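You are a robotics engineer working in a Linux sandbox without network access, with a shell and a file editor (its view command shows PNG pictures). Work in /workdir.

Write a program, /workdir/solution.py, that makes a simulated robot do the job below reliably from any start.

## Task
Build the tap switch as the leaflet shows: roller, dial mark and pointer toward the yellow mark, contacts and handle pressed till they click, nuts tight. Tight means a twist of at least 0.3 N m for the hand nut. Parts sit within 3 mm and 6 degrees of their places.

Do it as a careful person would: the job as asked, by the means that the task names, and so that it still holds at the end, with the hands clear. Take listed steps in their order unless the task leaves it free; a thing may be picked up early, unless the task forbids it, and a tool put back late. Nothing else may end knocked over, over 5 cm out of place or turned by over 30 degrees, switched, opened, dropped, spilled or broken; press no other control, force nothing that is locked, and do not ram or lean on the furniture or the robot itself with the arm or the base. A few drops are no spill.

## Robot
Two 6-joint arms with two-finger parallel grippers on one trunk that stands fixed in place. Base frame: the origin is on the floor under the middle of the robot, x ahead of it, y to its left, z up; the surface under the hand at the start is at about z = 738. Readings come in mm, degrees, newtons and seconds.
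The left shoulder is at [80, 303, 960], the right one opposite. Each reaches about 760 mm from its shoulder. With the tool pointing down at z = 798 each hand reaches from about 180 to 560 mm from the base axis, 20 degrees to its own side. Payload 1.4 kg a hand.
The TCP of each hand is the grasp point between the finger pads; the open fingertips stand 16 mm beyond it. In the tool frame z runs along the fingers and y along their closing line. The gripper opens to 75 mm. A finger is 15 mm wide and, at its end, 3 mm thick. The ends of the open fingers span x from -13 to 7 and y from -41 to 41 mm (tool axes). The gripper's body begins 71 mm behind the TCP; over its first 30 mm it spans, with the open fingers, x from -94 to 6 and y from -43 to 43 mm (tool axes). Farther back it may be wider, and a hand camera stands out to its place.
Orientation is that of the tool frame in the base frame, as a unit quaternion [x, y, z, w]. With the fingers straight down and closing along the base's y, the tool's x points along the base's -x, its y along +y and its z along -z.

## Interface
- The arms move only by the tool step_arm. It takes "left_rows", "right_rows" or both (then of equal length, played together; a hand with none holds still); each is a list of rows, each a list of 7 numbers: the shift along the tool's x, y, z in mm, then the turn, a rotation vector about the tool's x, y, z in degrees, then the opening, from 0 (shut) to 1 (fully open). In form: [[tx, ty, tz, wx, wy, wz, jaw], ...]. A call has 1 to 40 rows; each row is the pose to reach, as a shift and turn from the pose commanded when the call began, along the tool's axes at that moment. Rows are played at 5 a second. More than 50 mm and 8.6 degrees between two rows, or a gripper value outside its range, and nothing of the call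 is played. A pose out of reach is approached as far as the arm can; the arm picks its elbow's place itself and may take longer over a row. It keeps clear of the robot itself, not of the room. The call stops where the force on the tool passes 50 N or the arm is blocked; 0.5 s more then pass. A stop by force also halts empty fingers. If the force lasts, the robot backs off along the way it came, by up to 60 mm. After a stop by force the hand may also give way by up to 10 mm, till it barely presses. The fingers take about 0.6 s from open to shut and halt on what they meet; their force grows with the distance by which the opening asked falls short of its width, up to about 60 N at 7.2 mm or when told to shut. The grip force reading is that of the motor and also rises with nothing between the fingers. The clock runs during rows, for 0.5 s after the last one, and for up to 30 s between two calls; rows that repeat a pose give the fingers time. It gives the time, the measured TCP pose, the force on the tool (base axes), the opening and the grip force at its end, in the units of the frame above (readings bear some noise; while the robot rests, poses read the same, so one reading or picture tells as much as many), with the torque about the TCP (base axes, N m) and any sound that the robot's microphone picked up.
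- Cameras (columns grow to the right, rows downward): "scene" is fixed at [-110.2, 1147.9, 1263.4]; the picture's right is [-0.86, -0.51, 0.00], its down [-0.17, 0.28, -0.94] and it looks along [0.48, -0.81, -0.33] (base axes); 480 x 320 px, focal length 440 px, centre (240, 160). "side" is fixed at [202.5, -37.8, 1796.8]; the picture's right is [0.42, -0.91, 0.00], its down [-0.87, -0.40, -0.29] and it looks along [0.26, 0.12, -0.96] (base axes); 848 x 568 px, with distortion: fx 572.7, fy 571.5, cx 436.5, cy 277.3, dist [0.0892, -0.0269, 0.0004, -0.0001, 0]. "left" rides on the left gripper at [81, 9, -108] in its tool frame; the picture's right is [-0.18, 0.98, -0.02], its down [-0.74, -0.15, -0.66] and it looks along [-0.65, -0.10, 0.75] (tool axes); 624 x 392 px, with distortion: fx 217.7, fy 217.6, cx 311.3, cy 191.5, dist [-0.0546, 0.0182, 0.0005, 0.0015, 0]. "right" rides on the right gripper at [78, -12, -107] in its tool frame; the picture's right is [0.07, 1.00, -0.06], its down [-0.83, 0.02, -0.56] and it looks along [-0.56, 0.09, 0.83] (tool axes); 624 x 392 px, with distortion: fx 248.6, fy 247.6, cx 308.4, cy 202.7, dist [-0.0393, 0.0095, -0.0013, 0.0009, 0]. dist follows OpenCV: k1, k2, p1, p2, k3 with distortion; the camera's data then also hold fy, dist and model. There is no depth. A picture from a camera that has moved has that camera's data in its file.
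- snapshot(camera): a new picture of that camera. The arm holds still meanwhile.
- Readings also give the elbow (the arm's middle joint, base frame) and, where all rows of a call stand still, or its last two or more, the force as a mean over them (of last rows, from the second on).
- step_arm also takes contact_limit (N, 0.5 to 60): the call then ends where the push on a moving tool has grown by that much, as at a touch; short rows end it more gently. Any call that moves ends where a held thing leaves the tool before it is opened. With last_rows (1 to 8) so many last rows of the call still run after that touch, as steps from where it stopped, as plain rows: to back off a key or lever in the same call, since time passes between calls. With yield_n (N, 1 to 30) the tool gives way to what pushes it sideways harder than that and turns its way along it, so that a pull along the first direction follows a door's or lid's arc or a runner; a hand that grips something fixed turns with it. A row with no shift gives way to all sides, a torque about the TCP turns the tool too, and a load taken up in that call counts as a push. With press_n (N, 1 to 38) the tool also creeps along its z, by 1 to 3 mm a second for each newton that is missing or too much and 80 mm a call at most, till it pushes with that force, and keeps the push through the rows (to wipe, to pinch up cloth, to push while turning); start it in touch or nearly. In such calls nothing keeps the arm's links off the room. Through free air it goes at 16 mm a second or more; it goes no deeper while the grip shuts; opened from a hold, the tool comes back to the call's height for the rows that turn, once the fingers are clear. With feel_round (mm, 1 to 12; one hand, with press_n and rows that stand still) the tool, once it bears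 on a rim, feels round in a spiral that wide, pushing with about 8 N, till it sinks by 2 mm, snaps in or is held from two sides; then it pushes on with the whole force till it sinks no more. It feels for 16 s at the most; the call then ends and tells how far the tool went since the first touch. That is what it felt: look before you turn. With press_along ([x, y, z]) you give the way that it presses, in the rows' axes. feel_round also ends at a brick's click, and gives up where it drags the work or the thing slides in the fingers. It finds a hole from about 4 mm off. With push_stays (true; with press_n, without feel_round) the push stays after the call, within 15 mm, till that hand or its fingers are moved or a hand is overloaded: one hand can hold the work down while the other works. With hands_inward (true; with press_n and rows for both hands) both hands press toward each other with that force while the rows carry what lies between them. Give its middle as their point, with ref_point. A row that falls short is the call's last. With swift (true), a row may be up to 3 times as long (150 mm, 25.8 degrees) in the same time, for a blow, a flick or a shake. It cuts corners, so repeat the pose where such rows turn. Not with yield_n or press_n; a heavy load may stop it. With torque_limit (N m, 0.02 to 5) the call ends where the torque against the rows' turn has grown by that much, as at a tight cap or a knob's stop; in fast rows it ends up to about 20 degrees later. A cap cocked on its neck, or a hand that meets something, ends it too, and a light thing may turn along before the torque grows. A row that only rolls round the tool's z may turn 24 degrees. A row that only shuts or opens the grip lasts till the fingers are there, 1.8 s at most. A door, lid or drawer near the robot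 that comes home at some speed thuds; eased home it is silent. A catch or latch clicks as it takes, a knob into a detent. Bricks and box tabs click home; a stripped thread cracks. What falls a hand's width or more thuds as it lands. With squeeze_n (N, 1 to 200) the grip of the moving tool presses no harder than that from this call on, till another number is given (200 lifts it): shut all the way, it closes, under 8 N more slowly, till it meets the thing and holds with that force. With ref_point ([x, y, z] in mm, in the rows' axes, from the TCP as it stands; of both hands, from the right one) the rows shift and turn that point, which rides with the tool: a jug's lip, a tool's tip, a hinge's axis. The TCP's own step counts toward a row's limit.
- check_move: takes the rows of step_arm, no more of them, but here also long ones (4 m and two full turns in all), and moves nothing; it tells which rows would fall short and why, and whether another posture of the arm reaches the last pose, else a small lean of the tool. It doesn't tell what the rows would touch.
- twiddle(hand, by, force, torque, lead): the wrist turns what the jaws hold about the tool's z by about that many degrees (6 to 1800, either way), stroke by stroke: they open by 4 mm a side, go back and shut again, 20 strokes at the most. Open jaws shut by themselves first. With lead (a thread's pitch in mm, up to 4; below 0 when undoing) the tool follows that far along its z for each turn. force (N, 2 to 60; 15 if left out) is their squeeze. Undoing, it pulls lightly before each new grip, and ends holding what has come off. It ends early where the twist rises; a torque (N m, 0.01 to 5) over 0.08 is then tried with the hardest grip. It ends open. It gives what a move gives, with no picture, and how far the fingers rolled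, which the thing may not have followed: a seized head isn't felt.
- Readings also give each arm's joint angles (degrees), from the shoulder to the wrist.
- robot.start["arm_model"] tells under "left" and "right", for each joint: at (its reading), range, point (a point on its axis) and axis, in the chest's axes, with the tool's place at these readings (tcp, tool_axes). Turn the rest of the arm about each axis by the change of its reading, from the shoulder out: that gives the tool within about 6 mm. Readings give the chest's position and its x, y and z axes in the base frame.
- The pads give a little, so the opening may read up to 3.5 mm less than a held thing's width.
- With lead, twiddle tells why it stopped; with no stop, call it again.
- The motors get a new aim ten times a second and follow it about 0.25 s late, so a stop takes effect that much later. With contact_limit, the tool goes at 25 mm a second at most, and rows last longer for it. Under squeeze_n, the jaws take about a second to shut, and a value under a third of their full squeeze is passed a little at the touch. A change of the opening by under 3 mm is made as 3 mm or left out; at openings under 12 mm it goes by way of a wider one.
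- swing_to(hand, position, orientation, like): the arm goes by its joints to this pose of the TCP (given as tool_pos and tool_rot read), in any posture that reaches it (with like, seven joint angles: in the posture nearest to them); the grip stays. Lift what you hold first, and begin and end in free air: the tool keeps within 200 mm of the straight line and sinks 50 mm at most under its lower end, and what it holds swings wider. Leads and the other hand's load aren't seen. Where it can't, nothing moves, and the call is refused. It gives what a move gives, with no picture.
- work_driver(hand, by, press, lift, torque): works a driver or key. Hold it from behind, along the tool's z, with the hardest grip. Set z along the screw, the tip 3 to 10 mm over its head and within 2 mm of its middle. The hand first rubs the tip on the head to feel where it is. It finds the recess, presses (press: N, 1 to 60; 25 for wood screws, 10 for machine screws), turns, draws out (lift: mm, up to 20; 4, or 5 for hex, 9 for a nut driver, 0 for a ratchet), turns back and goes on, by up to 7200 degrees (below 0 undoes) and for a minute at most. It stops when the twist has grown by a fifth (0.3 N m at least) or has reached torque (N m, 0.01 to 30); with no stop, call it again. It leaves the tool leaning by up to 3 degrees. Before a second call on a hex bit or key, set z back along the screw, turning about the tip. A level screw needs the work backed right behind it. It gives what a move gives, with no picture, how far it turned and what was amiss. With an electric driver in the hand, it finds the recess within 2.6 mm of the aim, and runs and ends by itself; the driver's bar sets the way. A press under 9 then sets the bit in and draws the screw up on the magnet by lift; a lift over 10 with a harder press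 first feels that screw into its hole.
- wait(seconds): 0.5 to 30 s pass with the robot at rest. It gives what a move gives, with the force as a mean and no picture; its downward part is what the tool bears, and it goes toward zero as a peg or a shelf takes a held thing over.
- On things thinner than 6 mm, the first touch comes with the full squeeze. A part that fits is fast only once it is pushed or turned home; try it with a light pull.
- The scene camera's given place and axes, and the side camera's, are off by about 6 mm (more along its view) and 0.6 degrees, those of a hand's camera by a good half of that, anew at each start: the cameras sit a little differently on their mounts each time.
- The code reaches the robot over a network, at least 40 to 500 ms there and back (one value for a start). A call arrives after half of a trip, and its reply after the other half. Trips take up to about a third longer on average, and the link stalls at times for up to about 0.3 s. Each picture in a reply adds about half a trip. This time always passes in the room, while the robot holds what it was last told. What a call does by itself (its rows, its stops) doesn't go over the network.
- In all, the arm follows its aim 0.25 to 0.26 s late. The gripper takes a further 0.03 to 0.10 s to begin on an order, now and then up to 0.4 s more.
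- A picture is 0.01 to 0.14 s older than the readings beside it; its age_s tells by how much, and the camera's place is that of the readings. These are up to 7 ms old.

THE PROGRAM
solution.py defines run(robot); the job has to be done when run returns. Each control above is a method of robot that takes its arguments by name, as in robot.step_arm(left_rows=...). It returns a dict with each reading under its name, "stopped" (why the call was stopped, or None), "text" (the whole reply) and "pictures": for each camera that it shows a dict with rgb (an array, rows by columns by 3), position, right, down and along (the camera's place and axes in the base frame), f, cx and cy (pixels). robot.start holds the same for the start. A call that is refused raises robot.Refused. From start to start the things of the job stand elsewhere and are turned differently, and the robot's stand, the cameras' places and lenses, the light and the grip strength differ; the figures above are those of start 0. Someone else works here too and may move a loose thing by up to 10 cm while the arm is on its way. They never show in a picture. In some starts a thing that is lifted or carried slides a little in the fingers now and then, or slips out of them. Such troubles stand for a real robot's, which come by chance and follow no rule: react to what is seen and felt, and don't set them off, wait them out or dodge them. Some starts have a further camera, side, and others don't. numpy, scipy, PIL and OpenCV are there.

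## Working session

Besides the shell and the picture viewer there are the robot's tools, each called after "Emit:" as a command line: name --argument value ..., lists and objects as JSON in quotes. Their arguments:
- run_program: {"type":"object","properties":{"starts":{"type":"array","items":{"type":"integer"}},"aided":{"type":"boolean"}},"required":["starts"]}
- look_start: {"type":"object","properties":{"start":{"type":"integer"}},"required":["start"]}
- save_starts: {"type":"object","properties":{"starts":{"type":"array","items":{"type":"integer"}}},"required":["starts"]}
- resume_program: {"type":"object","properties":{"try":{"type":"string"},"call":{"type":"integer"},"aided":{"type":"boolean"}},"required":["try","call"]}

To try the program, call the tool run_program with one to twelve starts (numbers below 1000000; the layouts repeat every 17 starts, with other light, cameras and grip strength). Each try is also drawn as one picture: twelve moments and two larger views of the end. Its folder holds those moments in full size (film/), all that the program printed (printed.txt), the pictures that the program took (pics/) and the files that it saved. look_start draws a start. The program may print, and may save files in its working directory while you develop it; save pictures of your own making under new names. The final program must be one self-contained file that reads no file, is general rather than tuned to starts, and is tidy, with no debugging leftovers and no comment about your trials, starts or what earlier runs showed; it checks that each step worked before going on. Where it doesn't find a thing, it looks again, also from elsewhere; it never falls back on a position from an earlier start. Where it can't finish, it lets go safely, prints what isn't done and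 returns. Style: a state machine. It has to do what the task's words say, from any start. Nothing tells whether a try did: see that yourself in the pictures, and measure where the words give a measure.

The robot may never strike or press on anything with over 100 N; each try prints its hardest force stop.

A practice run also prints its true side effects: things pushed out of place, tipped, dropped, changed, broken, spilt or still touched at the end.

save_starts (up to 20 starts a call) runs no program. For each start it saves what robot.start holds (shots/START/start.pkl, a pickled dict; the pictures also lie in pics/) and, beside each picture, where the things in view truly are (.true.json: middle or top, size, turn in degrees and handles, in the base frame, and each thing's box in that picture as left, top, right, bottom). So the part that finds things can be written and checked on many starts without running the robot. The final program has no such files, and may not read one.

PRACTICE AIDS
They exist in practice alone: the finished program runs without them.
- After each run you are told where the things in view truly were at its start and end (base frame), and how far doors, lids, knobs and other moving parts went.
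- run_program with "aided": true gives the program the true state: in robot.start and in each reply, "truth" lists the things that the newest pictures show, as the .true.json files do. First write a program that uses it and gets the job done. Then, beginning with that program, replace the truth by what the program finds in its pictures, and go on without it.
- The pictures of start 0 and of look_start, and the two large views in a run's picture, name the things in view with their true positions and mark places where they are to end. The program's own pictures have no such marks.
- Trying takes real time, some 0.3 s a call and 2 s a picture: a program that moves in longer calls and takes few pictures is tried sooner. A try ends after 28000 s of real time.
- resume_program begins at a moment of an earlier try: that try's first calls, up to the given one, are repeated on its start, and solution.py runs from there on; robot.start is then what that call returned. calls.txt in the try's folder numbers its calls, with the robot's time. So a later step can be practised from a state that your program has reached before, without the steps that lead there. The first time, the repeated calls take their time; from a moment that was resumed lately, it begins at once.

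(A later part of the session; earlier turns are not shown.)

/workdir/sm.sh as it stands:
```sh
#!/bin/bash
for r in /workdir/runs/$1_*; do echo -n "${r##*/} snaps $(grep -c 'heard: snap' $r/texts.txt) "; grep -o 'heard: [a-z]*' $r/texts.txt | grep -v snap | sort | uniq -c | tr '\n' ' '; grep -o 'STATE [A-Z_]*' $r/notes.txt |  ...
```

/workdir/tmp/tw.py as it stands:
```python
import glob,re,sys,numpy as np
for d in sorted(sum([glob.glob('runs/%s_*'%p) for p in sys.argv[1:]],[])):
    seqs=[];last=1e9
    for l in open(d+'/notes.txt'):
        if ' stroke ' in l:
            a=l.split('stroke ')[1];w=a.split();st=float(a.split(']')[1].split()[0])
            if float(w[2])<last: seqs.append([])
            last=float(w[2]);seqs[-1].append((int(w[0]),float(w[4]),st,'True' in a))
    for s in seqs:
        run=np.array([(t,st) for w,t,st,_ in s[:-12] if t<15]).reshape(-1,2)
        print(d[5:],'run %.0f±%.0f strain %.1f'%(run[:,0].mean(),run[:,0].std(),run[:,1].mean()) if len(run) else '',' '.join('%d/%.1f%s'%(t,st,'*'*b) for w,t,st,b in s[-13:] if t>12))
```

```bash
cd /workdir && cat build.sh && wc -l src/* && ls runs | tail -15
```

```text
#!/bin/bash
# build.sh [extra python lines...]  |  build.sh final
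cd /workdir
if [ "$1" = final ]; then cat src/*.py | grep -v '^ *note(' > solution.py
else cat src/*.py dev/wrap.py > solution.py; for l in "$@"; do echo "$l" >> solution.py; done; fi
python3 -c "compile(open('solution.py').read(),'s','exec')" && wc -l solution.py
    94 src/a_geometry.py
   119 src/b_shapes.py
    46 src/c_kinematics.py
   192 src/d_view.py
   226 src/e_arm.py
   139 src/f_parts.py
    83 src/g_scene.py
   259 src/h_bench.py
   324 src/i_plan.py
   523 src/j_job.py
  2005 total
052_start246
052_start247
052_start248
052_start249
053_start245
054_start250
054_start251
054_start252
054_start253
054_start254
054_start255
054_start256
054_start257
054_start258
054_start259
```

```bash
cd /workdir && cat src/j_job*
```

```text
# ---------------------------------------------------------------- the job

class State(Enum):
    SURVEY = auto()
    FIND_BASE = auto()
    PLAN = auto()
    INSPECT = auto()
    SEARCH = auto()
    TOW = auto()
    APPROACH = auto()
    NUDGE = auto()
    PICK_UP = auto()
    SET_DOWN = auto()
    INSERT = auto()
    PRESS = auto()
    VERIFY = auto()
    PRESS_AGAIN = auto()
    TIGHTEN = auto()
    RECOVER = auto()
    FINISH = auto()


# x, distance from the middle line, z and forward tilt of the hand for the pictures that cover the table
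LOOKOUTS = ((300, 380, 1000, 0), (430, 380, 1000, 15), (555, 360, 975, 25), (500, 120, 975, 25), (430, 130, 1000, 15),
            (300, 130, 1000, 0))
SLIDING = spread(6, 4, 6, 1, 12, 4)  # how a part may slide and swivel between the pads


class Job:
    """A state machine: each state has a method of its name, which returns the next state."""

    def __init__(self, robot):
        self.robot = robot
        self.arms = [Arm(robot, hand) for hand in HANDS]
        self.arms[1].partner, self.arms[0].partner = self.arms
        self.bench = Bench(self.arms)
        self.arm, self.move, self.held = self.arms[0], None, None
        self.leads = []  # places where a missing part may be
        self.random = np.random.default_rng(0)
        self.patience = 120  # plans that may still be made

    def run(self, state=State.SURVEY):
        while state:
            note("STATE", state.name, job=self)
            try:
                state = getattr(self, state.name.lower())()
            except (Setback, self.robot.Refused, ValueError) as setback:
                note(traceback.format_exc()) if isinstance(setback, ValueError) else 0
                print(f"{state.name}: {setback}")
                self.patience -= 3
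                state = None if state is State.FINISH else State.RECOVER if self.patience > -20 else State.FINISH

    # ---- helpers

    def park(self, arm):
        if not arm.is_parked:
            arm.travel(arm.berth, self.bench.relief())

    def call_up(self, arm):
        """Makes room for an arm to work. The arm that was last at work goes out of the way first."""
        if not arm.partner.is_parked:
            for each in self.both_arms():
                self.park(each)
        self.arm = arm
        return arm

    def look_from(self, arm, T):
        self.call_up(arm).jaw = FULL_OPENING
        arm.travel(T, self.bench.relief())
        return arm.look(self.bench.table)

    def look_over(self, arm):
        turn = rot("z", self.random.uniform(-25, 25) if self.bench.base else 0)
        return [self.look_from(arm, shift(x, y * arm.side, z) @ rot("y", -tilt) @ DOWN @ turn)
                for x, y, z, tilt in LOOKOUTS]

    def look_at(self, arm, place, count, nearest=False):
        """Views of a place from postures that differ as much as they can, or else just enough."""
        stances = itertools.product(TURNS, range(-45, 31, 15), (-20, 0, 20), (260, 320, 400))
        turn, tilt, lean, distance = np.transpose(list(stances))
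        stand_off = shift(*(-arm.eye[:3, 3] - np.outer(distance, (-0.27, 0, 0.96))).T)
        tools = shift(*place) @ rot("z", turn) @ rot("y", tilt) @ rot("x", lean) @ DOWN @ stand_off
        (joints, leeway), (x, y, z) = arm.solve(tools), tools[:, :3, 3].T
        fine = (leeway > 8) & (z > self.bench.table + 145) & (y * arm.side > -200) & (x > 280) & (x < 560)
        fine[fine] = self.bench.relief().gap(apply(tools[fine], arm.cloud(FULL_OPENING, 30)), 20) > 20
        close = fine & (tilt > -45) & (distance < 400)
        fine = close if close.sum() >= 3 * count else fine
        tools, joints = tools[fine], joints[fine]
        novelty = self.random.uniform(0.8, 1, len(tools)) * (70 if nearest else 200)
        for _ in range(min(count, len(tools))):
            best = np.argmax(novelty - 0.2 * abs(joints - arm.joints).max(1))
            yield self.look_from(arm, tools[best])
            novelty = np.minimum(novelty, length((joints - joints[best]) * (1, 1, 1, 2, 2, 0.7)))

    def both_arms(self):
        return self.arm, self.arm.partner

    def forget(self, part):
        if part in self.bench.parts:
            self.leads = [point(part.pose, part.kind.shape.middle)]
            self.bench.parts.remove(part)

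    def sight_held(self, view, held, doubt, slide):
        """Looks for the part between the fingers, at about a pose in the tool's frame."""
        arm, view = self.arm, copy.copy(view)
        view.free, axes = np.ones_like(view.free), np.kron(np.eye(2), arm.pose[:3, :3])
        fingers = [(gripper(round(arm.width)), arm.pose)]
        return fit(view, self.move.part.kind.shape, arm.pose @ held, axes @ doubt @ axes.T, fingers, slide)

    def carry(self, T):
        """Takes the held part to a pose, and sees how it now sits in the fingers."""
        arm, part = self.arm, self.move.part
        arm.travel(T @ inverse(self.held), self.bench.relief([part]), apply(self.held, part.kind.skin))
        view = arm.look(self.bench.table)
        kept = self.sight_held(view, self.held, spread(2, 0.5, 1.5, 0.5, 2, 1), 8)
        slid = self.sight_held(view, self.held, SLIDING, 20)
        for sinking in (8, 16) if 0 < kept.score < 0.45 else ():
            slid = best_fit([slid, self.sight_held(view, shift(*-sinking * arm.pose[2, :3]) @ self.held, SLIDING, 8)])
        found = slid if slid.score > kept.score + 0.2 else kept
        note("in hand", kept.score * 100, slid.score * 100, found.share * 100, difference(inverse(arm.pose) @ found.pose, self.held), arm.width, view=view, items=[(part.kind.shape, found.pose)])
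        if found.score > 0.2:
            self.held = inverse(arm.pose) @ found.pose
        elif found.share > 0.1 and len(self.move.way) > 1:
            raise Setback(f"the {part.kind.name} doesn't sit right in the fingers")
        part.pose = arm.pose @ self.held
        return view

    def sight_seat(self, view, seat):
        found = self.bench.sight_base(view)
        note("base", found.score * 100, found.share * 100, difference(found.pose, self.bench.base.pose), view=view, items=[(self.bench.kinds.base.shape, found.pose)])
        if found.score < self.bench.SURE:
            self.bench.base_moved = True
            raise Setback("the base is not where it was")
        return found.pose @ seat

    def touch(self, home, height):
        """Brings the tool over a pose, just clear of a height, and lowers it. Tells how far above the pose it stays."""
        arm, above = self.arm, shift(z=height + 3) @ home
        arm.follow([shift(z=max(above[2, 3] - arm.pose[2, 3], 0)) @ arm.pose, above, above])
        arm.settle(above, (0.8, 0.8, 2), 3)
        return arm.lower(home)

    def screw_down(self, start, roll):
        """Runs a nut down in long strokes, and in small steps where it resists. Gives the twist that it has taken."""
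        arm, move, turned, wary, twists = self.arm, self.move, 0, 0, [0]

        def roll_by(degrees, **options):
            tools = start @ rot("z", roll + np.linspace(0, degrees, int(abs(degrees) / 8) + 2)[1:])
            return arm.follow([*tools, tools[-1]], **options)

        while turned < 3600 and len(twists) < 12 and max(twists) < 2 * TIGHT:
            if roll > move.sweep - 4:
                back = roll // LOBE * LOBE or roll  # whole lobes, so that the shutting fingers don't turn the nut
                arm.grip(move.width + 2 * PLAY)
                roll_by(-back)
                roll -= back
            if arm.jaw:
                arm.grip(0, squeeze_n=200)
            if abs(arm.width - move.width) > 5:
                raise Setback("the fingers missed the hand nut")
            stroke, before = 4 if wary else move.sweep - roll, arm.pose
            stopped = roll_by(stroke, torque_limit=1.0 if wary else 0.4)["stopped"]
            if stopped:
                self.bear_down()
                stroke = wrap(heading((inverse(start) @ arm.pose)[:2, 0]) - roll - stroke / 2) + stroke / 2
            if stroke > 120:  # the tool has gone about half way round the stud, which it has to stay in line with
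                start = shift(*0.7 * ((before + arm.pose) / 2 - start)[:2, 3]) @ start
                note("centre", start[:2, 3], (arm.pose - before)[:2, 3])
            roll, turned, resists = roll + stroke, turned + max(stroke, 4), arm.twist > TIGHT / 2
            note("stroke", wary, roll, turned, arm.width, arm.twist * 100, difference(arm.pose, start @ rot("z", roll)), arm.strain[5], bool(stopped), arm.heard)
            wary = 2 if stopped or resists else max(wary - 1, 0)
            twists = twists + [arm.twist] * resists if wary else [0]
        return max(twists)

    def bear_down(self):
        if self.move.hold.arm:
            self.move.hold.arm.follow([self.move.hold.tool] * 4, np.outer([3, 7, 11, 12], -Z))

    @contextlib.contextmanager
    def base_held(self):
        """Meanwhile the other hand holds the base down, if there is room for it."""
        hold, arm = self.move.hold, self.move.hold.arm
        note("hold", hold.cost, hold.arm and hold.tool[:3, 2:].T.ravel())
        if arm is None:
            yield
            return
        try:
            arm.jaw = 0
            arm.travel(shift(z=25) @ hold.tool, self.bench.relief())
            arm.line(hold.tool, 40)
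            self.bear_down()
            note("holding", difference(arm.pose, hold.tool))
            yield
        finally:
            note("held", difference(arm.pose, hold.tool))
            arm.line(arm.pose @ shift(z=-22), 40)
            self.park(arm)

    def let_go(self, rise):
        if abs(self.arm.strain).max() > 1.2:
            self.arm.follow([self.arm.pose])
        self.arm.grip(self.move.width + 2 * PLAY)
        self.held = None
        self.arm.line(shift(z=rise) @ self.arm.pose)

    def release(self, rise):
        """Lets go of the part and gives a view of it. If it clings to a finger, it is put back and let go anew."""
        arm, bench, part = self.arm, self.bench, self.move.part
        tool, hanging = arm.pose, shift(y=[-PLAY, PLAY]) @ self.held
        for _ in range(4):
            self.let_go(rise)
            view = arm.look(bench.table)
            found = best_fit(self.sight_held(view, T, spread(2, 2, 2, 4, 4, 4), 8) for T in hanging)
            note("cling", part.kind.name, found.score * 100, found.share * 100, bench.locate(part, [view], 6).score * 100, view=view, items=[(part.kind.shape, found.pose)])
            if found.score < bench.SURE or found.score < bench.locate(part, [view], 6).score + 0.15:
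                return view
            arm.line(tool, 40)
            arm.grip(0, squeeze_n=10)
        raise Setback(f"the {part.kind.name} clings to a finger")

    # ---- states

    def survey(self):
        """Finds the base, calibrates the arms on it, and finds the parts."""
        bench, views = self.bench, []
        for arm in self.arms:
            for y, z in (300, 900), (220, 930), (380, 880):
                self.call_up(arm).travel(shift(330, y * arm.side, z) @ rot("y", 10) @ DOWN, bench.relief())
                if arm.find_eye(bench.table):
                    break
            views += self.look_over(arm)
        if not bench.discover_base(views):
            self.patience -= 25
            raise Setback("the base is not to be seen")
        closer = [view for arm in self.both_arms() for view in self.look_at(arm, bench.base.pose[:3, 3], 4)]
        bench.calibrate(views + closer)
        self.leads = bench.discover(views + closer)
        if not bench.fixtures:
            bench.fixtures = [(STAND, part.pose) for part in bench.loose if part.kind is bench.kinds.plate]
            bench.discover_leaflet(views)
        return State.PLAN

    def find_base(self):
        """Calibrates the arms on the base, after it has been moved."""
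        bench, place = self.bench, self.bench.base.pose[:3, 3]
        views = [view for arm in self.both_arms() for view in self.look_at(arm, place, 4)]
        if not bench.discover_base(views):
            return State.SURVEY
        bench.calibrate(views)
        self.leads = bench.discover(views)
        return State.PLAN

    def plan(self):
        """Chooses what comes next."""
        bench = self.bench
        self.patience, self.move = self.patience - 1, None
        if self.patience <= 0:
            return State.FINISH
        if bench.base_moved:
            return State.FIND_BASE
        for part in bench.fitted():
            if not part.fast and part.tries < 3:
                part.tries += 1
                is_nut = part.kind is bench.kinds.nut
                planner, state = (plan_twist, State.TIGHTEN) if is_nut else (plan_press, State.PRESS_AGAIN)
                self.move = planner(bench, self.both_arms(), part)
                return state if self.move.cost < np.inf else State.FINISH
        if not bench.complete:
            return State.SEARCH
        if not bench.loose:
            return State.FINISH
        self.move = Move(np.inf)
        for planner, elbow_limit in itertools.product((plan_next, plan_freeing), ELBOW_LIMITS):
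            if self.move.cost > LAST_RESORT:
                for arm in self.arms:
                    arm.elbow_limit = elbow_limit
                self.move = cheapest([self.move, planner(bench, self.arms)])
        if self.move.cost == np.inf:
            return State.INSPECT
        return State.TOW if self.move.part is bench.base else State.APPROACH

    def inspect(self):
        """Has a closer look at the parts that no move was found for: they may lie better than it seemed from afar."""
        bench = self.bench
        self.patience -= 15
        for part in bench.due:
            place = point(part.pose, part.kind.shape.middle)
            arm = min(self.arms, key=lambda arm: length(place - arm.mount[:3, 3]))
            toward = shift(*place) @ rot("z", heading(place - arm.mount[:3, 3]))
            tools = np.array([toward @ shift(-back, 0, up) @ rot("y", -tilt) @ DOWN
                              for back in range(10, 150, 10) for up in (70, 140) for tilt in (0, 20, 35, 45)])
            for T in tools[np.isfinite(effort(arm, tools, FULL_OPENING, bench.relief(), 20, (20, 20)))][:1]:
                found = bench.locate(part, [self.look_from(arm, T)], 12)
                note("inspected", part.kind.name, found.score * 100, found.pose[:3, 3], difference(found.pose, part.pose))
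                if found.score > bench.SURE:
                    part.pose = found.pose
                else:
                    self.forget(part)
        return State.PLAN

    def search(self):
        """Looks for missing parts, first where they are suspected, then all over the table and on the base."""
        bench = self.bench
        if self.leads:
            x, y, _ = self.leads.pop(0)
            arm = self.arm if y * self.arm.side > -100 else self.arm.partner
            views = []
            for view in self.look_at(arm, (np.clip(x, 300, 580), y, bench.table), 3, nearest=True):
                views.append(view)
                if len(views) > 1:
                    bench.discover(views)
                if bench.complete:
                    break
        else:
            self.patience -= 10
            self.leads = bench.discover([view for arm in self.both_arms() for view in self.look_over(arm)])
            if not bench.complete:
                top = bench.base.pose[:3, 3]
                bench.discover(list(self.look_at(self.arm, top, 4)), top[2] - bench.table)
        return State.PLAN

    def tow(self):
        """Tows the base like a wheelbarrow, by a stud that is just lifted."""
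        move, bench = self.move, self.bench
        arm = self.call_up(move.arm)
        arm.jaw = 32
        arm.travel(shift(z=70) @ move.tool, bench.relief())
        tool = self.sight_seat(arm.look(bench.table), move.grasp)
        arm.follow(shift(z=[60, 50, 34, 17, 0, 0]) @ tool)
        arm.settle(tool, 2)
        arm.grip(0, squeeze_n=200)
        if arm.width < 3:
            raise Setback("the fingers missed the stud")
        tools, bench.base_moved = shift(z=5.5) @ move.way @ inverse(move.way[0]) @ arm.pose, True
        arm.haul(tools)
        note("towed", difference(arm.pose, tools[-1]), arm.width, move.way[-1][:2, 3], heading(move.way[-1][:2, 0]), spy(arm))
        bench.base.pose = shift(*(point(arm.pose, PINCH) - point(tools[-1], PINCH))[:2]) @ move.way[-1]
        self.let_go(60)
        return State.FIND_BASE

    def approach(self):
        """Hovers over the part and sees whether it is still there."""
        move, bench = self.move, self.bench
        arm, part = self.call_up(move.arm), move.part
        arm.jaw = min(FULL_OPENING, 2 * part.kind.shape.radius + 20)
        arm.travel(shift(z=60) @ move.tool, bench.relief())
        view = arm.look(bench.table)
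        found = bench.locate(part, [view], 8, enough=bench.LIKELY)
        note(arm.hand, part.kind.name, type(move).__name__, move.cost, found.score * 100, found.share * 100, found.pose[:3, 3], difference(found.pose, part.pose), view=view, items=[(part.kind.shape, found.pose)])
        if found.score < (bench.LIKELY if part.kind is bench.kinds.spacer else bench.SURE - 0.05):
            self.forget(part)
            return State.SEARCH
        off, planned = difference(found.pose, part.pose), move.tool
        move.follow(found.pose @ inverse(part.pose) if len(part.kind.twins(part.pose)) == 1 else shift(*off[:3]))
        move.follow(shift(z=0.6 * max(found.rise, 0)))
        part.pose = found.pose
        if length(off[:3]) > 12 + 5 * part.surprises or arm.solve(move.tool)[1] < -2:
            arm.mishaps.append(planned)
            part.surprises += 1
            return State.PLAN
        part.surprises = 0
        return State.NUDGE if isinstance(move, Nudge) else State.PICK_UP

    def nudge(self):
        arm, tools = self.arm, self.move.tools
        arm.jaw = 0
        above = shift(z=35) @ tools[0]
        arm.follow([above, above, *(T for A, B in zip([above, *tools], tools) for T in between(A, B, 5)), tools[-1]])
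        arm.line(shift(z=40) @ tools[-1])
        arm.mishaps.append(tools[0])  # should the part have stayed there, another pull is preferred
        self.move.part.pose = self.move.outcome
        self.forget(self.move.part)
        return State.SEARCH

    def pick_up(self):
        arm, move = self.arm, self.move
        arm.jaw = min(FULL_OPENING, move.width + 2 * PLAY)
        arm.follow(shift(z=[50, 40, 28, 16, 6, 0, 0]) @ move.tool)
        note("down", difference(arm.pose, move.tool))
        arm.settle(move.tool, (2.5, 2.5, 2), 2)
        arm.grip(0, squeeze_n=35)
        note("gripped", arm.width, move.width, difference(arm.pose, move.tool))
        if abs(arm.width - move.width) > 5:
            raise Setback(f"the fingers missed the {move.part.kind.name}")
        slip = difference(inverse(arm.pose) @ move.tool, np.eye(4)) * (1, 0, 1, 0, 1, 0)  # the pads set the rest right
        self.held = nudged(np.eye(4), slip) @ inverse(move.grasp)
        return State.SET_DOWN if move.seat is None else State.INSERT

    def set_down(self):
        arm, part, goal = self.arm, self.move.part, self.move.way[-1]
        above = shift(z=30) @ eased(goal @ inverse(self.held), 16)
        self.carry(above @ self.held)
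        tool = eased(goal @ inverse(self.held), 16)
        arm.follow(shift(z=[18, 8, 3, 0, -2, -2]) @ tool)
        note("set", difference(arm.pose, tool), goal[:3, 3], difference(arm.pose @ self.held, goal))
        part.pose = shift(*difference(arm.pose, tool)[:2]) @ goal
        self.release(35)
        return State.PLAN

    def insert(self):
        """Puts the part on its pin, feeling round about for it if it doesn't slide on at once."""
        arm, bench, kind, seat = self.arm, self.bench, self.move.part.kind, self.move.seat
        arm.heard = ""
        view = self.carry(shift(z=kind.entry + 12) @ bench.base.pose @ seat)
        place = self.sight_seat(view, seat)
        if kind is bench.kinds.nut:  # it sinks so little that the stud's height has to be felt first
            sight = unit(view.pose[:3, 3] - place[:3, 3])
            error = max(self.touch(T, kind.entry + 2) for T in place @ inverse(self.held) @ shift(y=[5, -5]))
            error -= kind.entry
            note("probed", error)
            place = shift(*np.clip(error, -4, 4) * sight / sight[2]) @ place
        height = kind.entry
        for attempt in range(3 if kind is bench.kinds.contact else 9):
            sunk = kind.short + min(5 + attempt / 2, (kind.entry - kind.short) / 2)
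            x, y, _ = point(rot("z", 137.5 * attempt), 1.3 * attempt ** 0.5 * X)
            turn = self.random.normal() * 40 / kind.shape.radius * (attempt > 1 and not kind.is_round)
            home = place @ shift(x, y) @ rot("z", turn) @ inverse(self.held)
            height = self.touch(home, height)
            note("tried", attempt, difference(arm.pose, place @ inverse(self.held)))
            if height > sunk:
                arm.rub(shift(z=height) @ home, 5)
                height = arm.lower(shift(*difference(arm.pose, home)[:2]) @ home)
                note("rubbed", attempt, difference(arm.pose, place @ inverse(self.held)))
            if height < sunk and length(difference(arm.pose @ self.held, place)[:2]) < 6:
                return State.PRESS if kind.clicks else State.VERIFY
            height = max(height, kind.entry - 2)
        raise Setback(f"the {kind.name} doesn't go on")

    def press(self):
        """Presses the held part harder and harder till it clicks."""
        self.arm.grip(0, squeeze_n=200)
        self.move.part.fast = self.arm.press_home()
        return State.VERIFY

    def verify(self):
        """Lets go and, unless the part has clicked, sees whether it sits in its place."""
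        arm, bench, part = self.arm, self.bench, self.move.part
        part.pose = bench.base.pose @ self.move.seat
        if part.fast:
            part.seat = self.move.seat
            self.let_go(45)
            return State.PLAN
        views = itertools.chain([self.release(45)], self.look_at(arm, part.pose[:3, 3], 2))
        part.seat = self.move.seat
        if any(bench.shows_seated(part, view) for view in views):
            part.fast = not part.kind.short
        else:
            print(f"The {part.kind.name} is not in its place.")
            self.forget(part)
        return State.PLAN

    def press_again(self):
        """Presses a part home with shut fingers on its top."""
        bench, move = self.bench, self.move
        arm = self.call_up(move.arm)
        arm.jaw = 0
        arm.travel(shift(z=35) @ move.tool, bench.relief())
        tool = self.sight_seat(arm.look(bench.table), move.part.seat) @ move.grasp
        arm.line(shift(z=5) @ tool, 50)
        arm.settle(shift(z=5) @ tool, (0.8, 0.8, 2))
        arm.heard = ""
        arm.lower(tool)
        move.part.fast = arm.press_home()
        arm.line(shift(z=35) @ tool)
        return State.PLAN

    def tighten(self):
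        bench, move = self.bench, self.move
        arm, roll = self.call_up(move.arm), move.sweep % LOBE
        arm.jaw = move.width + 2 * PLAY
        arm.travel(shift(z=35) @ move.tool @ rot("z", roll), bench.relief())
        start = self.sight_seat(arm.look(bench.table), move.part.seat) @ move.grasp
        arm.line(start @ rot("z", roll), 50)
        with self.base_held():
            move.part.fast = self.screw_down(start, roll) > TIGHT
            self.let_go(30)
        self.sight_seat(arm.look(bench.table), move.part.seat)
        return State.PLAN

    def recover(self):
        """Puts back what the hand still holds, or else has the part looked for."""
        arm, move = self.arm, self.move
        if not self.bench.base:
            return State.SURVEY if self.patience > 0 else State.FINISH
        arm.relax()
        if move and move.arm:
            move.arm.mishaps.append(move.tool if self.held is None else move.way[-1] @ move.grasp)
        if self.held is not None:
            arm.grip(0)
            if arm.width > 4 and self.patience > -10:
                clear = shift(z=move.part.kind.entry + 10) @ arm.pose
                arm.line(clear, 40)
                if move.seat is not None and arm.pose[2, 3] < clear[2, 3] - 12:  # it is fast on its pin
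                    return State.VERIFY
                move.way = move.way[:1]
                return State.SET_DOWN
            if arm.width > 4:  # it can't be taken back, so it is lowered onto whatever is below
                gap = self.bench.relief([move.part]).gap(apply(arm.pose @ self.held, move.part.kind.skin), 2)
                arm.line(shift(z=-max(gap, 0)) @ arm.pose, 40)
            move.part.pose, self.held = arm.pose @ self.held, None
        arm.grip(max(arm.width + 2 * PLAY, arm.jaw))
        if move and move.part and move.part.seat is None:
            self.forget(move.part)
        self.move = None
        arm.line(shift(z=np.clip(self.bench.table + 170 - arm.pose[2, 3], 0, 45)) @ arm.pose)
        return State.PLAN

    def finish(self):
        for kind in self.bench.kinds.order:
            fitted = self.bench.fitted(kind)
            if len(fitted) < len(kind.seats):
                print(f"Not done: {len(kind.seats) - len(fitted)} x {kind.name} not fitted.")
            if not all(part.fast for part in fitted):
                print(f"Not done: a {kind.name} is in its place, but not fast.")
        for arm in self.both_arms():
            arm.jaw = FULL_OPENING
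            self.park(arm)


def run(robot):
    Job(robot).run()
```

```bash
cd /workdir && ./build.sh && cat tmp/drift.py && cat dev/wrap.py | head -80
```

```text
2098 solution.py
import glob,re,sys,numpy as np
for p in sys.argv[1:]:
  for f in sorted(glob.glob(f'runs/{p}*/notes.txt')):
    out=[];cur=None
    for l in open(f):
        if 'STATE TIGHTEN' in l: cur=[];out.append(cur)
        if ' stroke ' in l and cur is not None: cur.append(np.hypot(*np.array(re.search(r'\[(.*?)\]',l)[1].split(),float)[:2]))
    pr=[l.split()[-1] for l in open(f) if ' probed ' in l]
    print(f.split('/')[1][4:],' '.join(f'{np.median(c):.0f}/{max(c):.0f}' for c in out if c),'p',*pr,end=' | ')


# ---- dev wrapper
import pickle,time,traceback,os
np.set_printoptions(precision=1,suppress=True,linewidth=250,legacy='1.25')
cv2.setNumThreads(1)
LOG=open('notes.txt','w');TXT=open('texts.txt','w');NOW=dict(t=0,n=0,pic=0,truth=[])
def _fmt(x): return '%.1f'%x if isinstance(x,(float,np.floating)) else str(x)
def note(*a,view=None,items=(),job=None,loud=0):
    s='%d %.0fs '%(NOW['n'],NOW['t'])+' '.join(map(_fmt,a))
    if view is not None:
        NOW['pic']+=1;os.makedirs('ov',exist_ok=True);s+=' [ov%d]'%NOW['pic']
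        im=cv2.resize(np.clip(view.rgb*190,0,255).astype(np.uint8)[:,:,::-1],None,fx=2,fy=2,interpolation=cv2.INTER_CUBIC)
        for sh,T in items:
            for p in Outline(view,sh,T).pixels: cv2.circle(im,tuple(np.round((p*2+.5)*8).astype(int).tolist()),5,(0,255,0),-1,cv2.LINE_AA,3)
        cv2.imwrite('ov/%d.jpg'%NOW['pic'],im[::-1,::-1])
        pickle.dump(dict(text=s,k=view.k,view={a:b for a,b in view.__dict__.items() if a not in('rgb','free','arm')},scale=JOB[0].bench.calibration.scale,table=JOB[0].bench.table,
            items=[(_name(sh),T) for sh,T in items],fit=NOW.get('fit'),things=[(_name(sh),T) for sh,T in JOB[0].bench.things()]),open('ov/%d.pkl'%NOW['pic'],'wb'))
    print(s,file=LOG,flush=True)
    if job is not None and a[1]=='PLAN':
        os.makedirs('st',exist_ok=True);
        st=dict(errors=[x.errors for x in job.arms],eyes=[x.eye for x in job.arms],cal=(job.bench.calibration.scale,job.bench.calibration.table,job.bench.calibration.stands,[(s[0].hand,*s[1:]) for s in job.bench.calibration.sightings]),base=job.bench.base.pose,parts=[(p.kind.name,p.pose,p.seat) for p in job.bench.parts],fix=[T for s,T in job.bench.fixtures if s is STAND],leaf=[(s.radius/LEAFLET.radius,T) for s,T in job.bench.fixtures if s is not STAND],arm=job.arm.hand,jaws=[x.jaw for x in job.arms],last=NOW['last'])
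        pickle.dump(st,open('st/%d.pkl'%NOW['n'],'wb'))
        if STOP(job): raise SystemExit
def spy(arm):
    if not NOW['truth']: return ''
    f=NOW['last'].get(arm.hand+'_wrist_force');arm.robot.snapshot(camera='scene');b=[t for t in NOW['truth'] if 'base' in t['name']]
    return 'F%s %s'%(f,[(t['centre'],t['yaw'],t['tilt']) for t in b])
JOB=[]
_init=Job.__init__
def _init2(s,r): JOB.append(s);_init(s,r);s.patience+=150*bool(DROP)
Job.__init__=_init2
def _name(sh):
    K=JOB[0].bench.kinds
    return ([k.name for k in [K.base,*K.order] if k.shape is sh]+['gripper'])[0]
_fit=fit
def fit(view,shape,T,doubt,screens=(),*a,**k):
    NOW['fit']=(_name(shape),T,doubt,[(_name(s),S) for s,S in screens],a,k,bool(view.free.all()))
    return _fit(view,shape,T,doubt,screens,*a,**k)
_look=Arm.look
def _look2(s,table):
    v=_look(s,table);v.k,v.width,v.tool,v.hand,v.truth=NOW['n'],s.width,s.pose,s.hand,NOW['truth']
    v.white=NOW['rgb'].reshape(-1,3).mean(0)/v.rgb.reshape(-1,3).mean(0,dtype=float);os.makedirs('lk',exist_ok=True)
    cv2.imwrite('lk/%d.png'%v.k,NOW['rgb'][:,:,::-1],[cv2.IMWRITE_PNG_COMPRESSION,1])
    pickle.dump({a:b for a,b in v.__dict__.items() if a not in('rgb','free','arm')},open('lk/%d.pkl'%v.k,'wb'))
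    return v
Arm.look=_look2
_print=print
def print(*a,**k):
    if 'file' not in k: note('PRINT',*a)
    _print(*a,**k)
class Proxy:
    def __init__(s,r): s._r=r;s.start=r.start;s.Refused=r.Refused
    def __getattr__(s,n):
        def call(**k):
            drop=False
            if DROP and n=='step_arm' and JOB and JOB[0].held is not None and NOW.get('fresh'):
                key=JOB[0].arm.hand+'_rows';rows=k.get(key,[]);name=JOB[0].move.part.kind.name
                if len(rows)>8 and RNG.random()<DROP.get(name,DROP[0]):
                    d=length(np.array(rows)[:,:3]);far=np.flatnonzero(d>(RNG.uniform(10,110) if not LATE else d[-1]-RNG.uniform(40,90) if JOB[0].move.seat is not None else 1e9))
                    if len(far) and far[0]+3<len(rows):
                        i=far[0];k[key]=rows[:i]+[r[:6]+[min(1,(JOB[0].arm.width+25)/75)] for r in rows[i:i+3]];drop=True;note('DROP',name,i)
            NOW['fresh']=k.get('squeeze_n')==35
            NOW['n']+=1;r=getattr(s._r,n)(**k);NOW['t']=r.get('time_s',NOW['t'])
            if drop:
                NOW['n']+=1;r=dict(s._r.step_arm(**{key:[[0]*7]*2}));r['stopped']='dropped';r['text']+='\nleft the tool'
            if n=='snapshot': NOW['rgb']=r['pictures'][k['camera']]['rgb'];NOW['truth']=r.get('truth',[])
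            else:
                NOW['last']={a:b for a,b in r.items() if a!='pictures'}
                skip=('left_','right_','chest','time_s','truth','left joints allow','right joints allow');h=k.get('hand') or ('left' if 'left_rows' in k else 'right')
                _print(NOW['n'],NOW['t'],n,{a:(len(b) if 'rows' in a else np.round(b,2) if isinstance(b,list) else b) for a,b in k.items()},r.get(h+'_tool_pos'),r.get(h+'_width'),r.get(h+'_wrist_force'),r.get('stopped') or '',' | '.join(l for l in r['text'].split('\n') if not l.startswith(skip)),{a:b for a,b in r.items() if not a.startswith(skip) and a not in('text','pictures','stopped')},file=TXT,flush=True)
            return r
        return call
RESUME=None
DROP=LATE=None
RNG=np.random.default_rng(int(time.time()))
STOP=lambda job:False
def run(robot):
    t0=time.process_time()
    try:
```

Emit:
run_program --starts '[241,252,217,250,251,254]'

```text
start 241: the program ran to its end; ended at 1498 s after 697 calls; force stops 0; side effects: none; picture: runs/055_start241/film.png
truly, at the start (base frame, mm): tap switch base middle [576.0, 246.0, 776.0], turned -92.0 degrees; rotor middle [482.0, 408.0, 764.0], turned 97.0 degrees; spacer middle [614.0, 382.0, 752.0], turned -177.0 degrees; spacer middle [499.0, -73.0, 752.0], turned 135.0 degrees; dial plate middle [687.0, -111.0, 749.0], turned -87.0 degrees; fixed contact middle [568.0, -187.0, 738.0], turned 70.0 degrees; fixed contact middle [469.0, 359.0, 738.0], turned 55.0 degrees; fixed contact middle [655.0, 420.0, 738.0], turned -37.0 degrees; fixed contact middle [610.0, -66.0, 738.0], turned 10.0 degrees; fixed contact middle [531.0, 397.0, 738.0], turned -85.0 degrees; fixed contact middle [504.0, -200.0, 738.0], turned -55.0 degrees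; hand nut middle [520.0, 443.0, 740.0], turned 66.0 degrees; hand nut middle [395.0, 407.0, 740.0], turned 166.0 degrees; pointer handle middle [380.0, 72.0, 743.0], turned 56.0 degrees
truly, at the end (base frame, mm): tap switch base middle [328.0, -1.0, 776.0], turned -152.0 degrees; rotor middle [323.0, 10.0, 790.0], turned -152.0 degrees; spacer middle [392.0, 32.0, 779.0], turned -161.0 degrees; spacer middle [265.0, -34.0, 779.0], turned 175.0 degrees; dial plate middle [329.0, 0.0, 804.0], turned -152.0 degrees; fixed contact middle [298.0, -17.0, 769.0], turned -18.0 degrees; fixed contact middle [299.0, 17.0, 769.0], turned -124.0 degrees; fixed contact middle [358.0, -19.0, 769.0], turned 93.0 degrees; fixed contact middle [359.0, 15.0, 769.0], turned 1.0 degrees; fixed contact middle [329.0, 34.0, 769.0], turned -3.0 degrees; fixed contact middle [327.0, -36.0, 769.0], turned 149.0 degrees; hand nut middle [391.0, 33.0, 816.0], turned 109.0 degrees; hand nut middle [265.0, -35.0, 816.0], turned -132.0 degrees; pointer handle middle [329.0, -3.0, 822.0], turned -152.0 degrees

start 252: the program ran to its end; ended at 1287 s after 604 calls; force stops 0; side effects: none; picture: runs/055_start252/film.png
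truly, at the start (base frame, mm): tap switch base middle [447.0, -28.0, 781.0], turned -178.0 degrees; rotor middle [433.0, 164.0, 769.0], turned 95.0 degrees; spacer middle [293.0, 233.0, 757.0], turned 177.0 degrees; spacer middle [675.0, 9.0, 757.0], turned -86.0 degrees; dial plate middle [647.0, -255.0, 754.0], turned -100.0 degrees; fixed contact middle [630.0, -93.0, 743.0], turned 133.0 degrees; fixed contact middle [430.0, 294.0, 743.0], turned -6.0 degrees; fixed contact middle [524.0, 123.0, 743.0], turned 126.0 degrees; fixed contact middle [630.0, 168.0, 743.0], turned -158.0 degrees; fixed contact middle [626.0, 12.0, 743.0], turned 86.0 degrees; fixed contact middle [521.0, 415.0, 743.0], turned 49.0 degrees; hand nut middle [465.0, -206.0, 745.0], turned 30.0 degrees; hand nut middle [375.0, -375.0, 745.0], turned -25.0 degrees; pointer handle middle [521.0, -202.0, 748.0], turned 178.0 degrees
truly, at the end (base frame, mm): tap switch base middle [331.0, -11.0, 781.0], turned 160.0 degrees; rotor middle [335.0, 1.0, 795.0], turned 161.0 degrees; spacer middle [262.0, 13.0, 784.0], turned -140.0 degrees; spacer middle [398.0, -37.0, 784.0], turned 5.0 degrees; dial plate middle [331.0, -12.0, 809.0], turned 160.0 degrees; fixed contact middle [364.0, -23.0, 774.0], turned 51.0 degrees; fixed contact middle [304.0, -34.0, 774.0], turned -31.0 degrees; fixed contact middle [325.0, 24.0, 774.0], turned -5.0 degrees; fixed contact middle [298.0, 1.0, 774.0], turned -51.0 degrees; fixed contact middle [358.0, 12.0, 774.0], turned 67.0 degrees; fixed contact middle [337.0, -46.0, 774.0], turned 104.0 degrees; hand nut middle [263.0, 14.0, 822.0], turned -22.0 degrees; hand nut middle [399.0, -36.0, 822.0], turned -67.0 degrees; pointer handle middle [330.0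, -13.0, 828.0], turned 160.0 degrees
TIGHTEN: the fingers missed the hand nut

start 217: the program ran to its end; ended at 1404 s after 681 calls; force stops 0; side effects: none; picture: runs/055_start217/film.png
truly, at the start (base frame, mm): tap switch base middle [522.0, 26.0, 785.0], turned -93.0 degrees; rotor middle [323.0, 88.0, 773.0], turned 167.0 degrees; spacer middle [298.0, 5.0, 763.0], turned 46.0 degrees; spacer middle [509.0, 249.0, 763.0], turned -28.0 degrees; dial plate middle [587.0, -213.0, 760.0], turned -92.0 degrees; fixed contact middle [495.0, -332.0, 749.0], turned -12.0 degrees; fixed contact middle [472.0, -125.0, 749.0], turned -5.0 degrees; fixed contact middle [616.0, 95.0, 749.0], turned 87.0 degrees; fixed contact middle [326.0, 173.0, 749.0], turned -88.0 degrees; fixed contact middle [418.0, -349.0, 749.0], turned 5.0 degrees; fixed contact middle [538.0, 414.0, 749.0], turned 113.0 degrees; hand nut middle [436.0, 239.0, 751.0], turned -85.0 degrees; hand nut middle [630.0, 303.0, 751.0], turned 109.0 degrees; pointer handle middle [624.0, 169.0, 753.0], turned 94.0 degrees
truly, at the end (base frame, mm): tap switch base middle [325.0, 4.0, 785.0], turned 9.0 degrees; rotor middle [327.0, -8.0, 798.0], turned 10.0 degrees; spacer middle [258.0, -7.0, 788.0], turned 35.0 degrees; spacer middle [393.0, 15.0, 788.0], turned 121.0 degrees; dial plate middle [325.0, 4.0, 812.0], turned 9.0 degrees; fixed contact middle [292.0, -2.0, 778.0], turned 19.0 degrees; fixed contact middle [313.0, -28.0, 778.0], turned -55.0 degrees; fixed contact middle [358.0, 9.0, 778.0], turned 22.0 degrees; fixed contact middle [304.0, 30.0, 778.0], turned 54.0 degrees; fixed contact middle [346.0, -22.0, 778.0], turned -38.0 degrees; fixed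 contact middle [337.0, 35.0, 778.0], turned 60.0 degrees; hand nut middle [257.0, -7.0, 824.0], turned 140.0 degrees; hand nut middle [393.0, 15.0, 824.0], turned -65.0 degrees; pointer handle middle [325.0, 5.0, 830.0], turned 9.0 degrees
INSERT: the left hand lost its hold

start 250: the program ran to its end; ended at 1896 s after 937 calls; force stops 0; side effects: none; picture: runs/055_start250/film.png
truly, at the start (base frame, mm): tap switch base middle [547.0, -1.0, 796.0], turned -115.0 degrees; rotor middle [447.0, -216.0, 783.0], turned 177.0 degrees; spacer middle [279.0, 177.0, 771.0], turned -1.0 degrees; spacer middle [565.0, 257.0, 771.0], turned -18.0 degrees; dial plate middle [614.0, -222.0, 766.0], turned -89.0 degrees; fixed contact middle [322.0, 354.0, 755.0], turned 28.0 degrees; fixed contact middle [555.0, 369.0, 755.0], turned -150.0 degrees; fixed contact middle [363.0, -293.0, 755.0], turned 83.0 degrees; fixed contact middle [385.0, 19.0, 755.0], turned -117.0 degrees; fixed contact middle [320.0, 23.0, 755.0], turned 74.0 degrees; fixed contact middle [396.0, 124.0, 755.0], turned -49.0 degrees; hand nut middle [548.0, 216.0, 757.0], turned 62.0 degrees; hand nut middle [517.0, -160.0, 757.0], turned 138.0 degrees; pointer handle middle [531.0, -406.0, 760.0], turned 50.0 degrees
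truly, at the end (base frame, mm): tap switch base middle [320.0, -1.0, 796.0], turned 179.0 degrees; rotor middle [320.0, 12.0, 811.0], turned 179.0 degrees; spacer middle [241.0, 0.0, 799.0], turned -5.0 degrees; spacer middle [397.0, -4.0, 799.0], turned 126.0 degrees; dial plate middle [319.0, -1.0, 826.0], turned 178.0 degrees; fixed contact middle [357.0, -2.0, 789.0], turned -119.0 degrees; fixed contact middle [301.0, 32.0, 789.0], turned 58.0 degrees; fixed contact middle [338.0, -35.0, 789.0], turned 90.0 degrees; fixed contact middle [300.0, -34.0, 789.0], turned -15.0 degrees; fixed contact middle [339.0, 31.0, 789.0], turned -47.0 degrees; fixed contact middle [282.0, -1.0, 789.0], turned 12.0 degrees; hand nut middle [397.0, -3.0, 840.0], turned -117.0 degrees; hand nut middle [242.0, 0.0, 840.0], turned -10.0 degrees; pointer handle middle [319.0, -3.0, 847.0], turned 179.0 degrees
INSERT: the left hand lost its hold

start 251: the program ran to its end; ended at 1596 s after 649 calls; force stops 0; side effects: none; picture: runs/055_start251/film.png
truly, at the start (base frame, mm): tap switch base middle [522.0, 26.0, 785.0], turned -93.0 degrees; rotor middle [323.0, 88.0, 773.0], turned 167.0 degrees; spacer middle [298.0, 5.0, 763.0], turned 46.0 degrees; spacer middle [509.0, 249.0, 763.0], turned -28.0 degrees; dial plate middle [587.0, -213.0, 760.0], turned -92.0 degrees; fixed contact middle [495.0, -332.0, 749.0], turned -12.0 degrees; fixed contact middle [472.0, -125.0, 749.0], turned -5.0 degrees; fixed contact middle [616.0, 95.0, 749.0], turned 87.0 degrees; fixed contact middle [326.0, 173.0, 749.0], turned -88.0 degrees; fixed contact middle [418.0, -349.0, 749.0], turned 5.0 degrees; fixed contact middle [538.0, 414.0, 749.0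], turned 113.0 degrees; hand nut middle [436.0, 239.0, 751.0], turned -85.0 degrees; hand nut middle [630.0, 303.0, 751.0], turned 109.0 degrees; pointer handle middle [624.0, 169.0, 753.0], turned 94.0 degrees
truly, at the end (base frame, mm): tap switch base middle [324.0, -6.0, 785.0], turned 1.0 degrees; rotor middle [324.0, -19.0, 798.0], turned 1.0 degrees; spacer middle [254.0, -8.0, 788.0], turned 28.0 degrees; spacer middle [392.0, -6.0, 788.0], turned -47.0 degrees; dial plate middle [324.0, -7.0, 812.0], turned 1.0 degrees; fixed contact middle [341.0, -35.0, 778.0], turned -54.0 degrees; fixed contact middle [308.0, -36.0, 778.0], turned -31.0 degrees; fixed contact middle [357.0, -6.0, 778.0], turned 108.0 degrees; fixed contact middle [306.0, 22.0, 778.0], turned 59.0 degrees; fixed contact middle [290.0, -7.0, 778.0], turned -21.0 degrees; fixed contact middle [340.0, 23.0, 778.0], turned -109.0 degrees; hand nut middle [255.0, -8.0, 824.0], turned 86.0 degrees; hand nut middle [392.0, -5.0, 824.0], turned -78.0 degrees; pointer handle middle [324.0, -5.0, 830.0], turned 1.0 degrees
TIGHTEN: the left arm fell short of its aim

start 254: the program ran to its end; ended at 1590 s after 721 calls; force stops 0; side effects: none; picture: runs/055_start254/film.png
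truly, at the start (base frame, mm): tap switch base middle [521.0, -30.0, 788.0], turned -91.0 degrees; rotor middle [603.0, 156.0, 775.0], turned 177.0 degrees; spacer middle [656.0, -65.0, 763.0], turned -163.0 degrees; spacer middle [382.0, 43.0, 763.0], turned -94.0 degrees; dial plate middle [592.0, -315.0, 758.0], turned -108.0 degrees; fixed contact middle [402.0, 119.0, 747.0], turned -177.0 degrees; fixed contact middle [481.0, 275.0, 747.0], turned -125.0 degrees; fixed contact middle [551.0, 111.0, 747.0], turned 57.0 degrees; fixed contact middle [542.0, 335.0, 747.0], turned -139.0 degrees; fixed contact middle [685.0, 20.0, 747.0], turned 135.0 degrees; fixed contact middle [542.0, 247.0, 747.0], turned 15.0 degrees; hand nut middle [419.0, 0.0, 749.0], turned -26.0 degrees; hand nut middle [508.0, -222.0, 749.0], turned -90.0 degrees; pointer handle middle [460.0, -191.0, 752.0], turned -7.0 degrees
truly, at the end (base frame, mm): tap switch base middle [317.0, -7.0, 788.0], turned -11.0 degrees; rotor middle [315.0, -21.0, 804.0], turned -12.0 degrees; spacer middle [394.0, -22.0, 791.0], turned -67.0 degrees; spacer middle [240.0, 7.0, 791.0], turned -37.0 degrees; dial plate middle [318.0, -7.0, 819.0], turned -11.0 degrees; fixed contact middle [293.0, -36.0, 781.0], turned -62.0 degrees; fixed contact middle [305.0, 29.0, 781.0], turned 45.0 degrees; fixed contact middle [330.0, -43.0, 781.0], turned -119.0 degrees; fixed contact middle [280.0, 0.0, 781.0], turned 46.0 degrees; fixed contact middle [342.0, 22.0, 781.0], turned -120.0 degrees; fixed contact middle [355.0, -14.0, 781.0], turned 76.0 degrees; hand nut middle [241.0, 7.0, 832.0], turned 98.0 degrees; hand nut middle [394.0, -22.0, 832.0], turned 62.0 degrees; pointer handle middle [318.0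, -6.0, 839.0], turned -11.0 degrees
```

```bash
cd /workdir && python3 tmp/drift.py 055; echo; python3 tmp/tw.py 055; ./sm.sh 055 | head -40
```

```text
start217 1/2 1/1 p 1.5 0.6 | start241 1/3 2/3 p 2.2 1.8 | start250 1/2 1/2 p 1.9 2.2 | start251 1/2 1/1 p 0.3 0.5 | start252 1/7 3/5 1/4 p 0.9 0.6 | start254 0/1 1/2 p 1.5 1.1 | 
055_start217 run 4±2 strain 0.3 27/2.6 55/3.5 46/3.6 55/3.9 62/4.0
055_start217 run 3±6 strain 0.2 31/2.9 43/3.6 49/3.8 56/4.3 74/4.6
055_start241 run 2±3 strain 0.8 28/2.7 55/3.1 47/3.1 45/3.8 53/4.1 54/4.3 62/4.6
055_start241 run 3±3 strain 0.7 33/3.1 35/3.4 50/4.1 53/3.9 52/3.9 66/4.6
055_start250 run 5±1 strain 0.5 32/3.0 46/3.8 51/4.1 48/3.7 33/3.2 32/2.5 31/3.3 43/3.6 52/4.4 42/3.5 31/2.7
055_start250 run 3±3 strain 0.5 33/3.3 42/4.1 54/4.2 57/4.2 43/3.9 21/2.6 14/2.3 30/2.3 41/3.2 48/3.6 42/3.0 29/2.6
055_start251 run 1±1 strain 0.7 34/2.9 46/3.7 49/4.2 61/4.5
055_start251 run 4±2 strain -0.0 31/3.0 44/3.7 48/4.1 53/4.5 63/5.0
055_start252 run 6±2 strain 0.8 32/2.7 39/3.6 38/3.8 46/4.3 59/4.4
055_start252 run 2±2 strain 0.2 26/2.7 37/3.1 39/3.6 62/4.0
055_start254 run 3±3 strain 0.3 34/2.9 44/3.8 47/4.1 55/4.3 63/4.7
055_start254 run 4±2 strain 0.3 30/2.9 44/4.0 55/4.4 52/4.5 41/3.4 39/3.4 50/4.0 60/4.8
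055_start217 snaps 7 FIND_BASE:2 PLAN:34 RECOVER:1 SEARCH:2 SURVEY:1 TOW:2 maxtry 0 681 1404s cpu 46.1 MB 288
055_start241 snaps 7 FIND_BASE:2 NUDGE:3 PLAN:37 SEARCH:4 SURVEY:1 TOW:2 maxtry 0 697 1498s cpu 52.2 MB 288
055_start250 snaps 7 FIND_BASE:2 NUDGE:1 PLAN:46 RECOVER:1 SEARCH:12 SURVEY:1 TOW:2 maxtry 1 937 1896s cpu 108.2 MB 288
055_start251 snaps 7 FIND_BASE:2 PLAN:31 RECOVER:1 SURVEY:1 TOW:2 maxtry 0 649 1596s cpu 40.2 MB 288
055_start252 snaps 7 FIND_BASE:1 NUDGE:3 PLAN:35 RECOVER:1 SEARCH:3 SURVEY:1 TOW:1 maxtry 0 604 1287s cpu 40.2 MB 288
055_start254 snaps 7 FIND_BASE:2 NUDGE:1 PLAN:36 PRESS_AGAIN:1 SEARCH:1 SURVEY:1 TOW:2 maxtry 0 721 1590s cpu 47.2 MB 288
```

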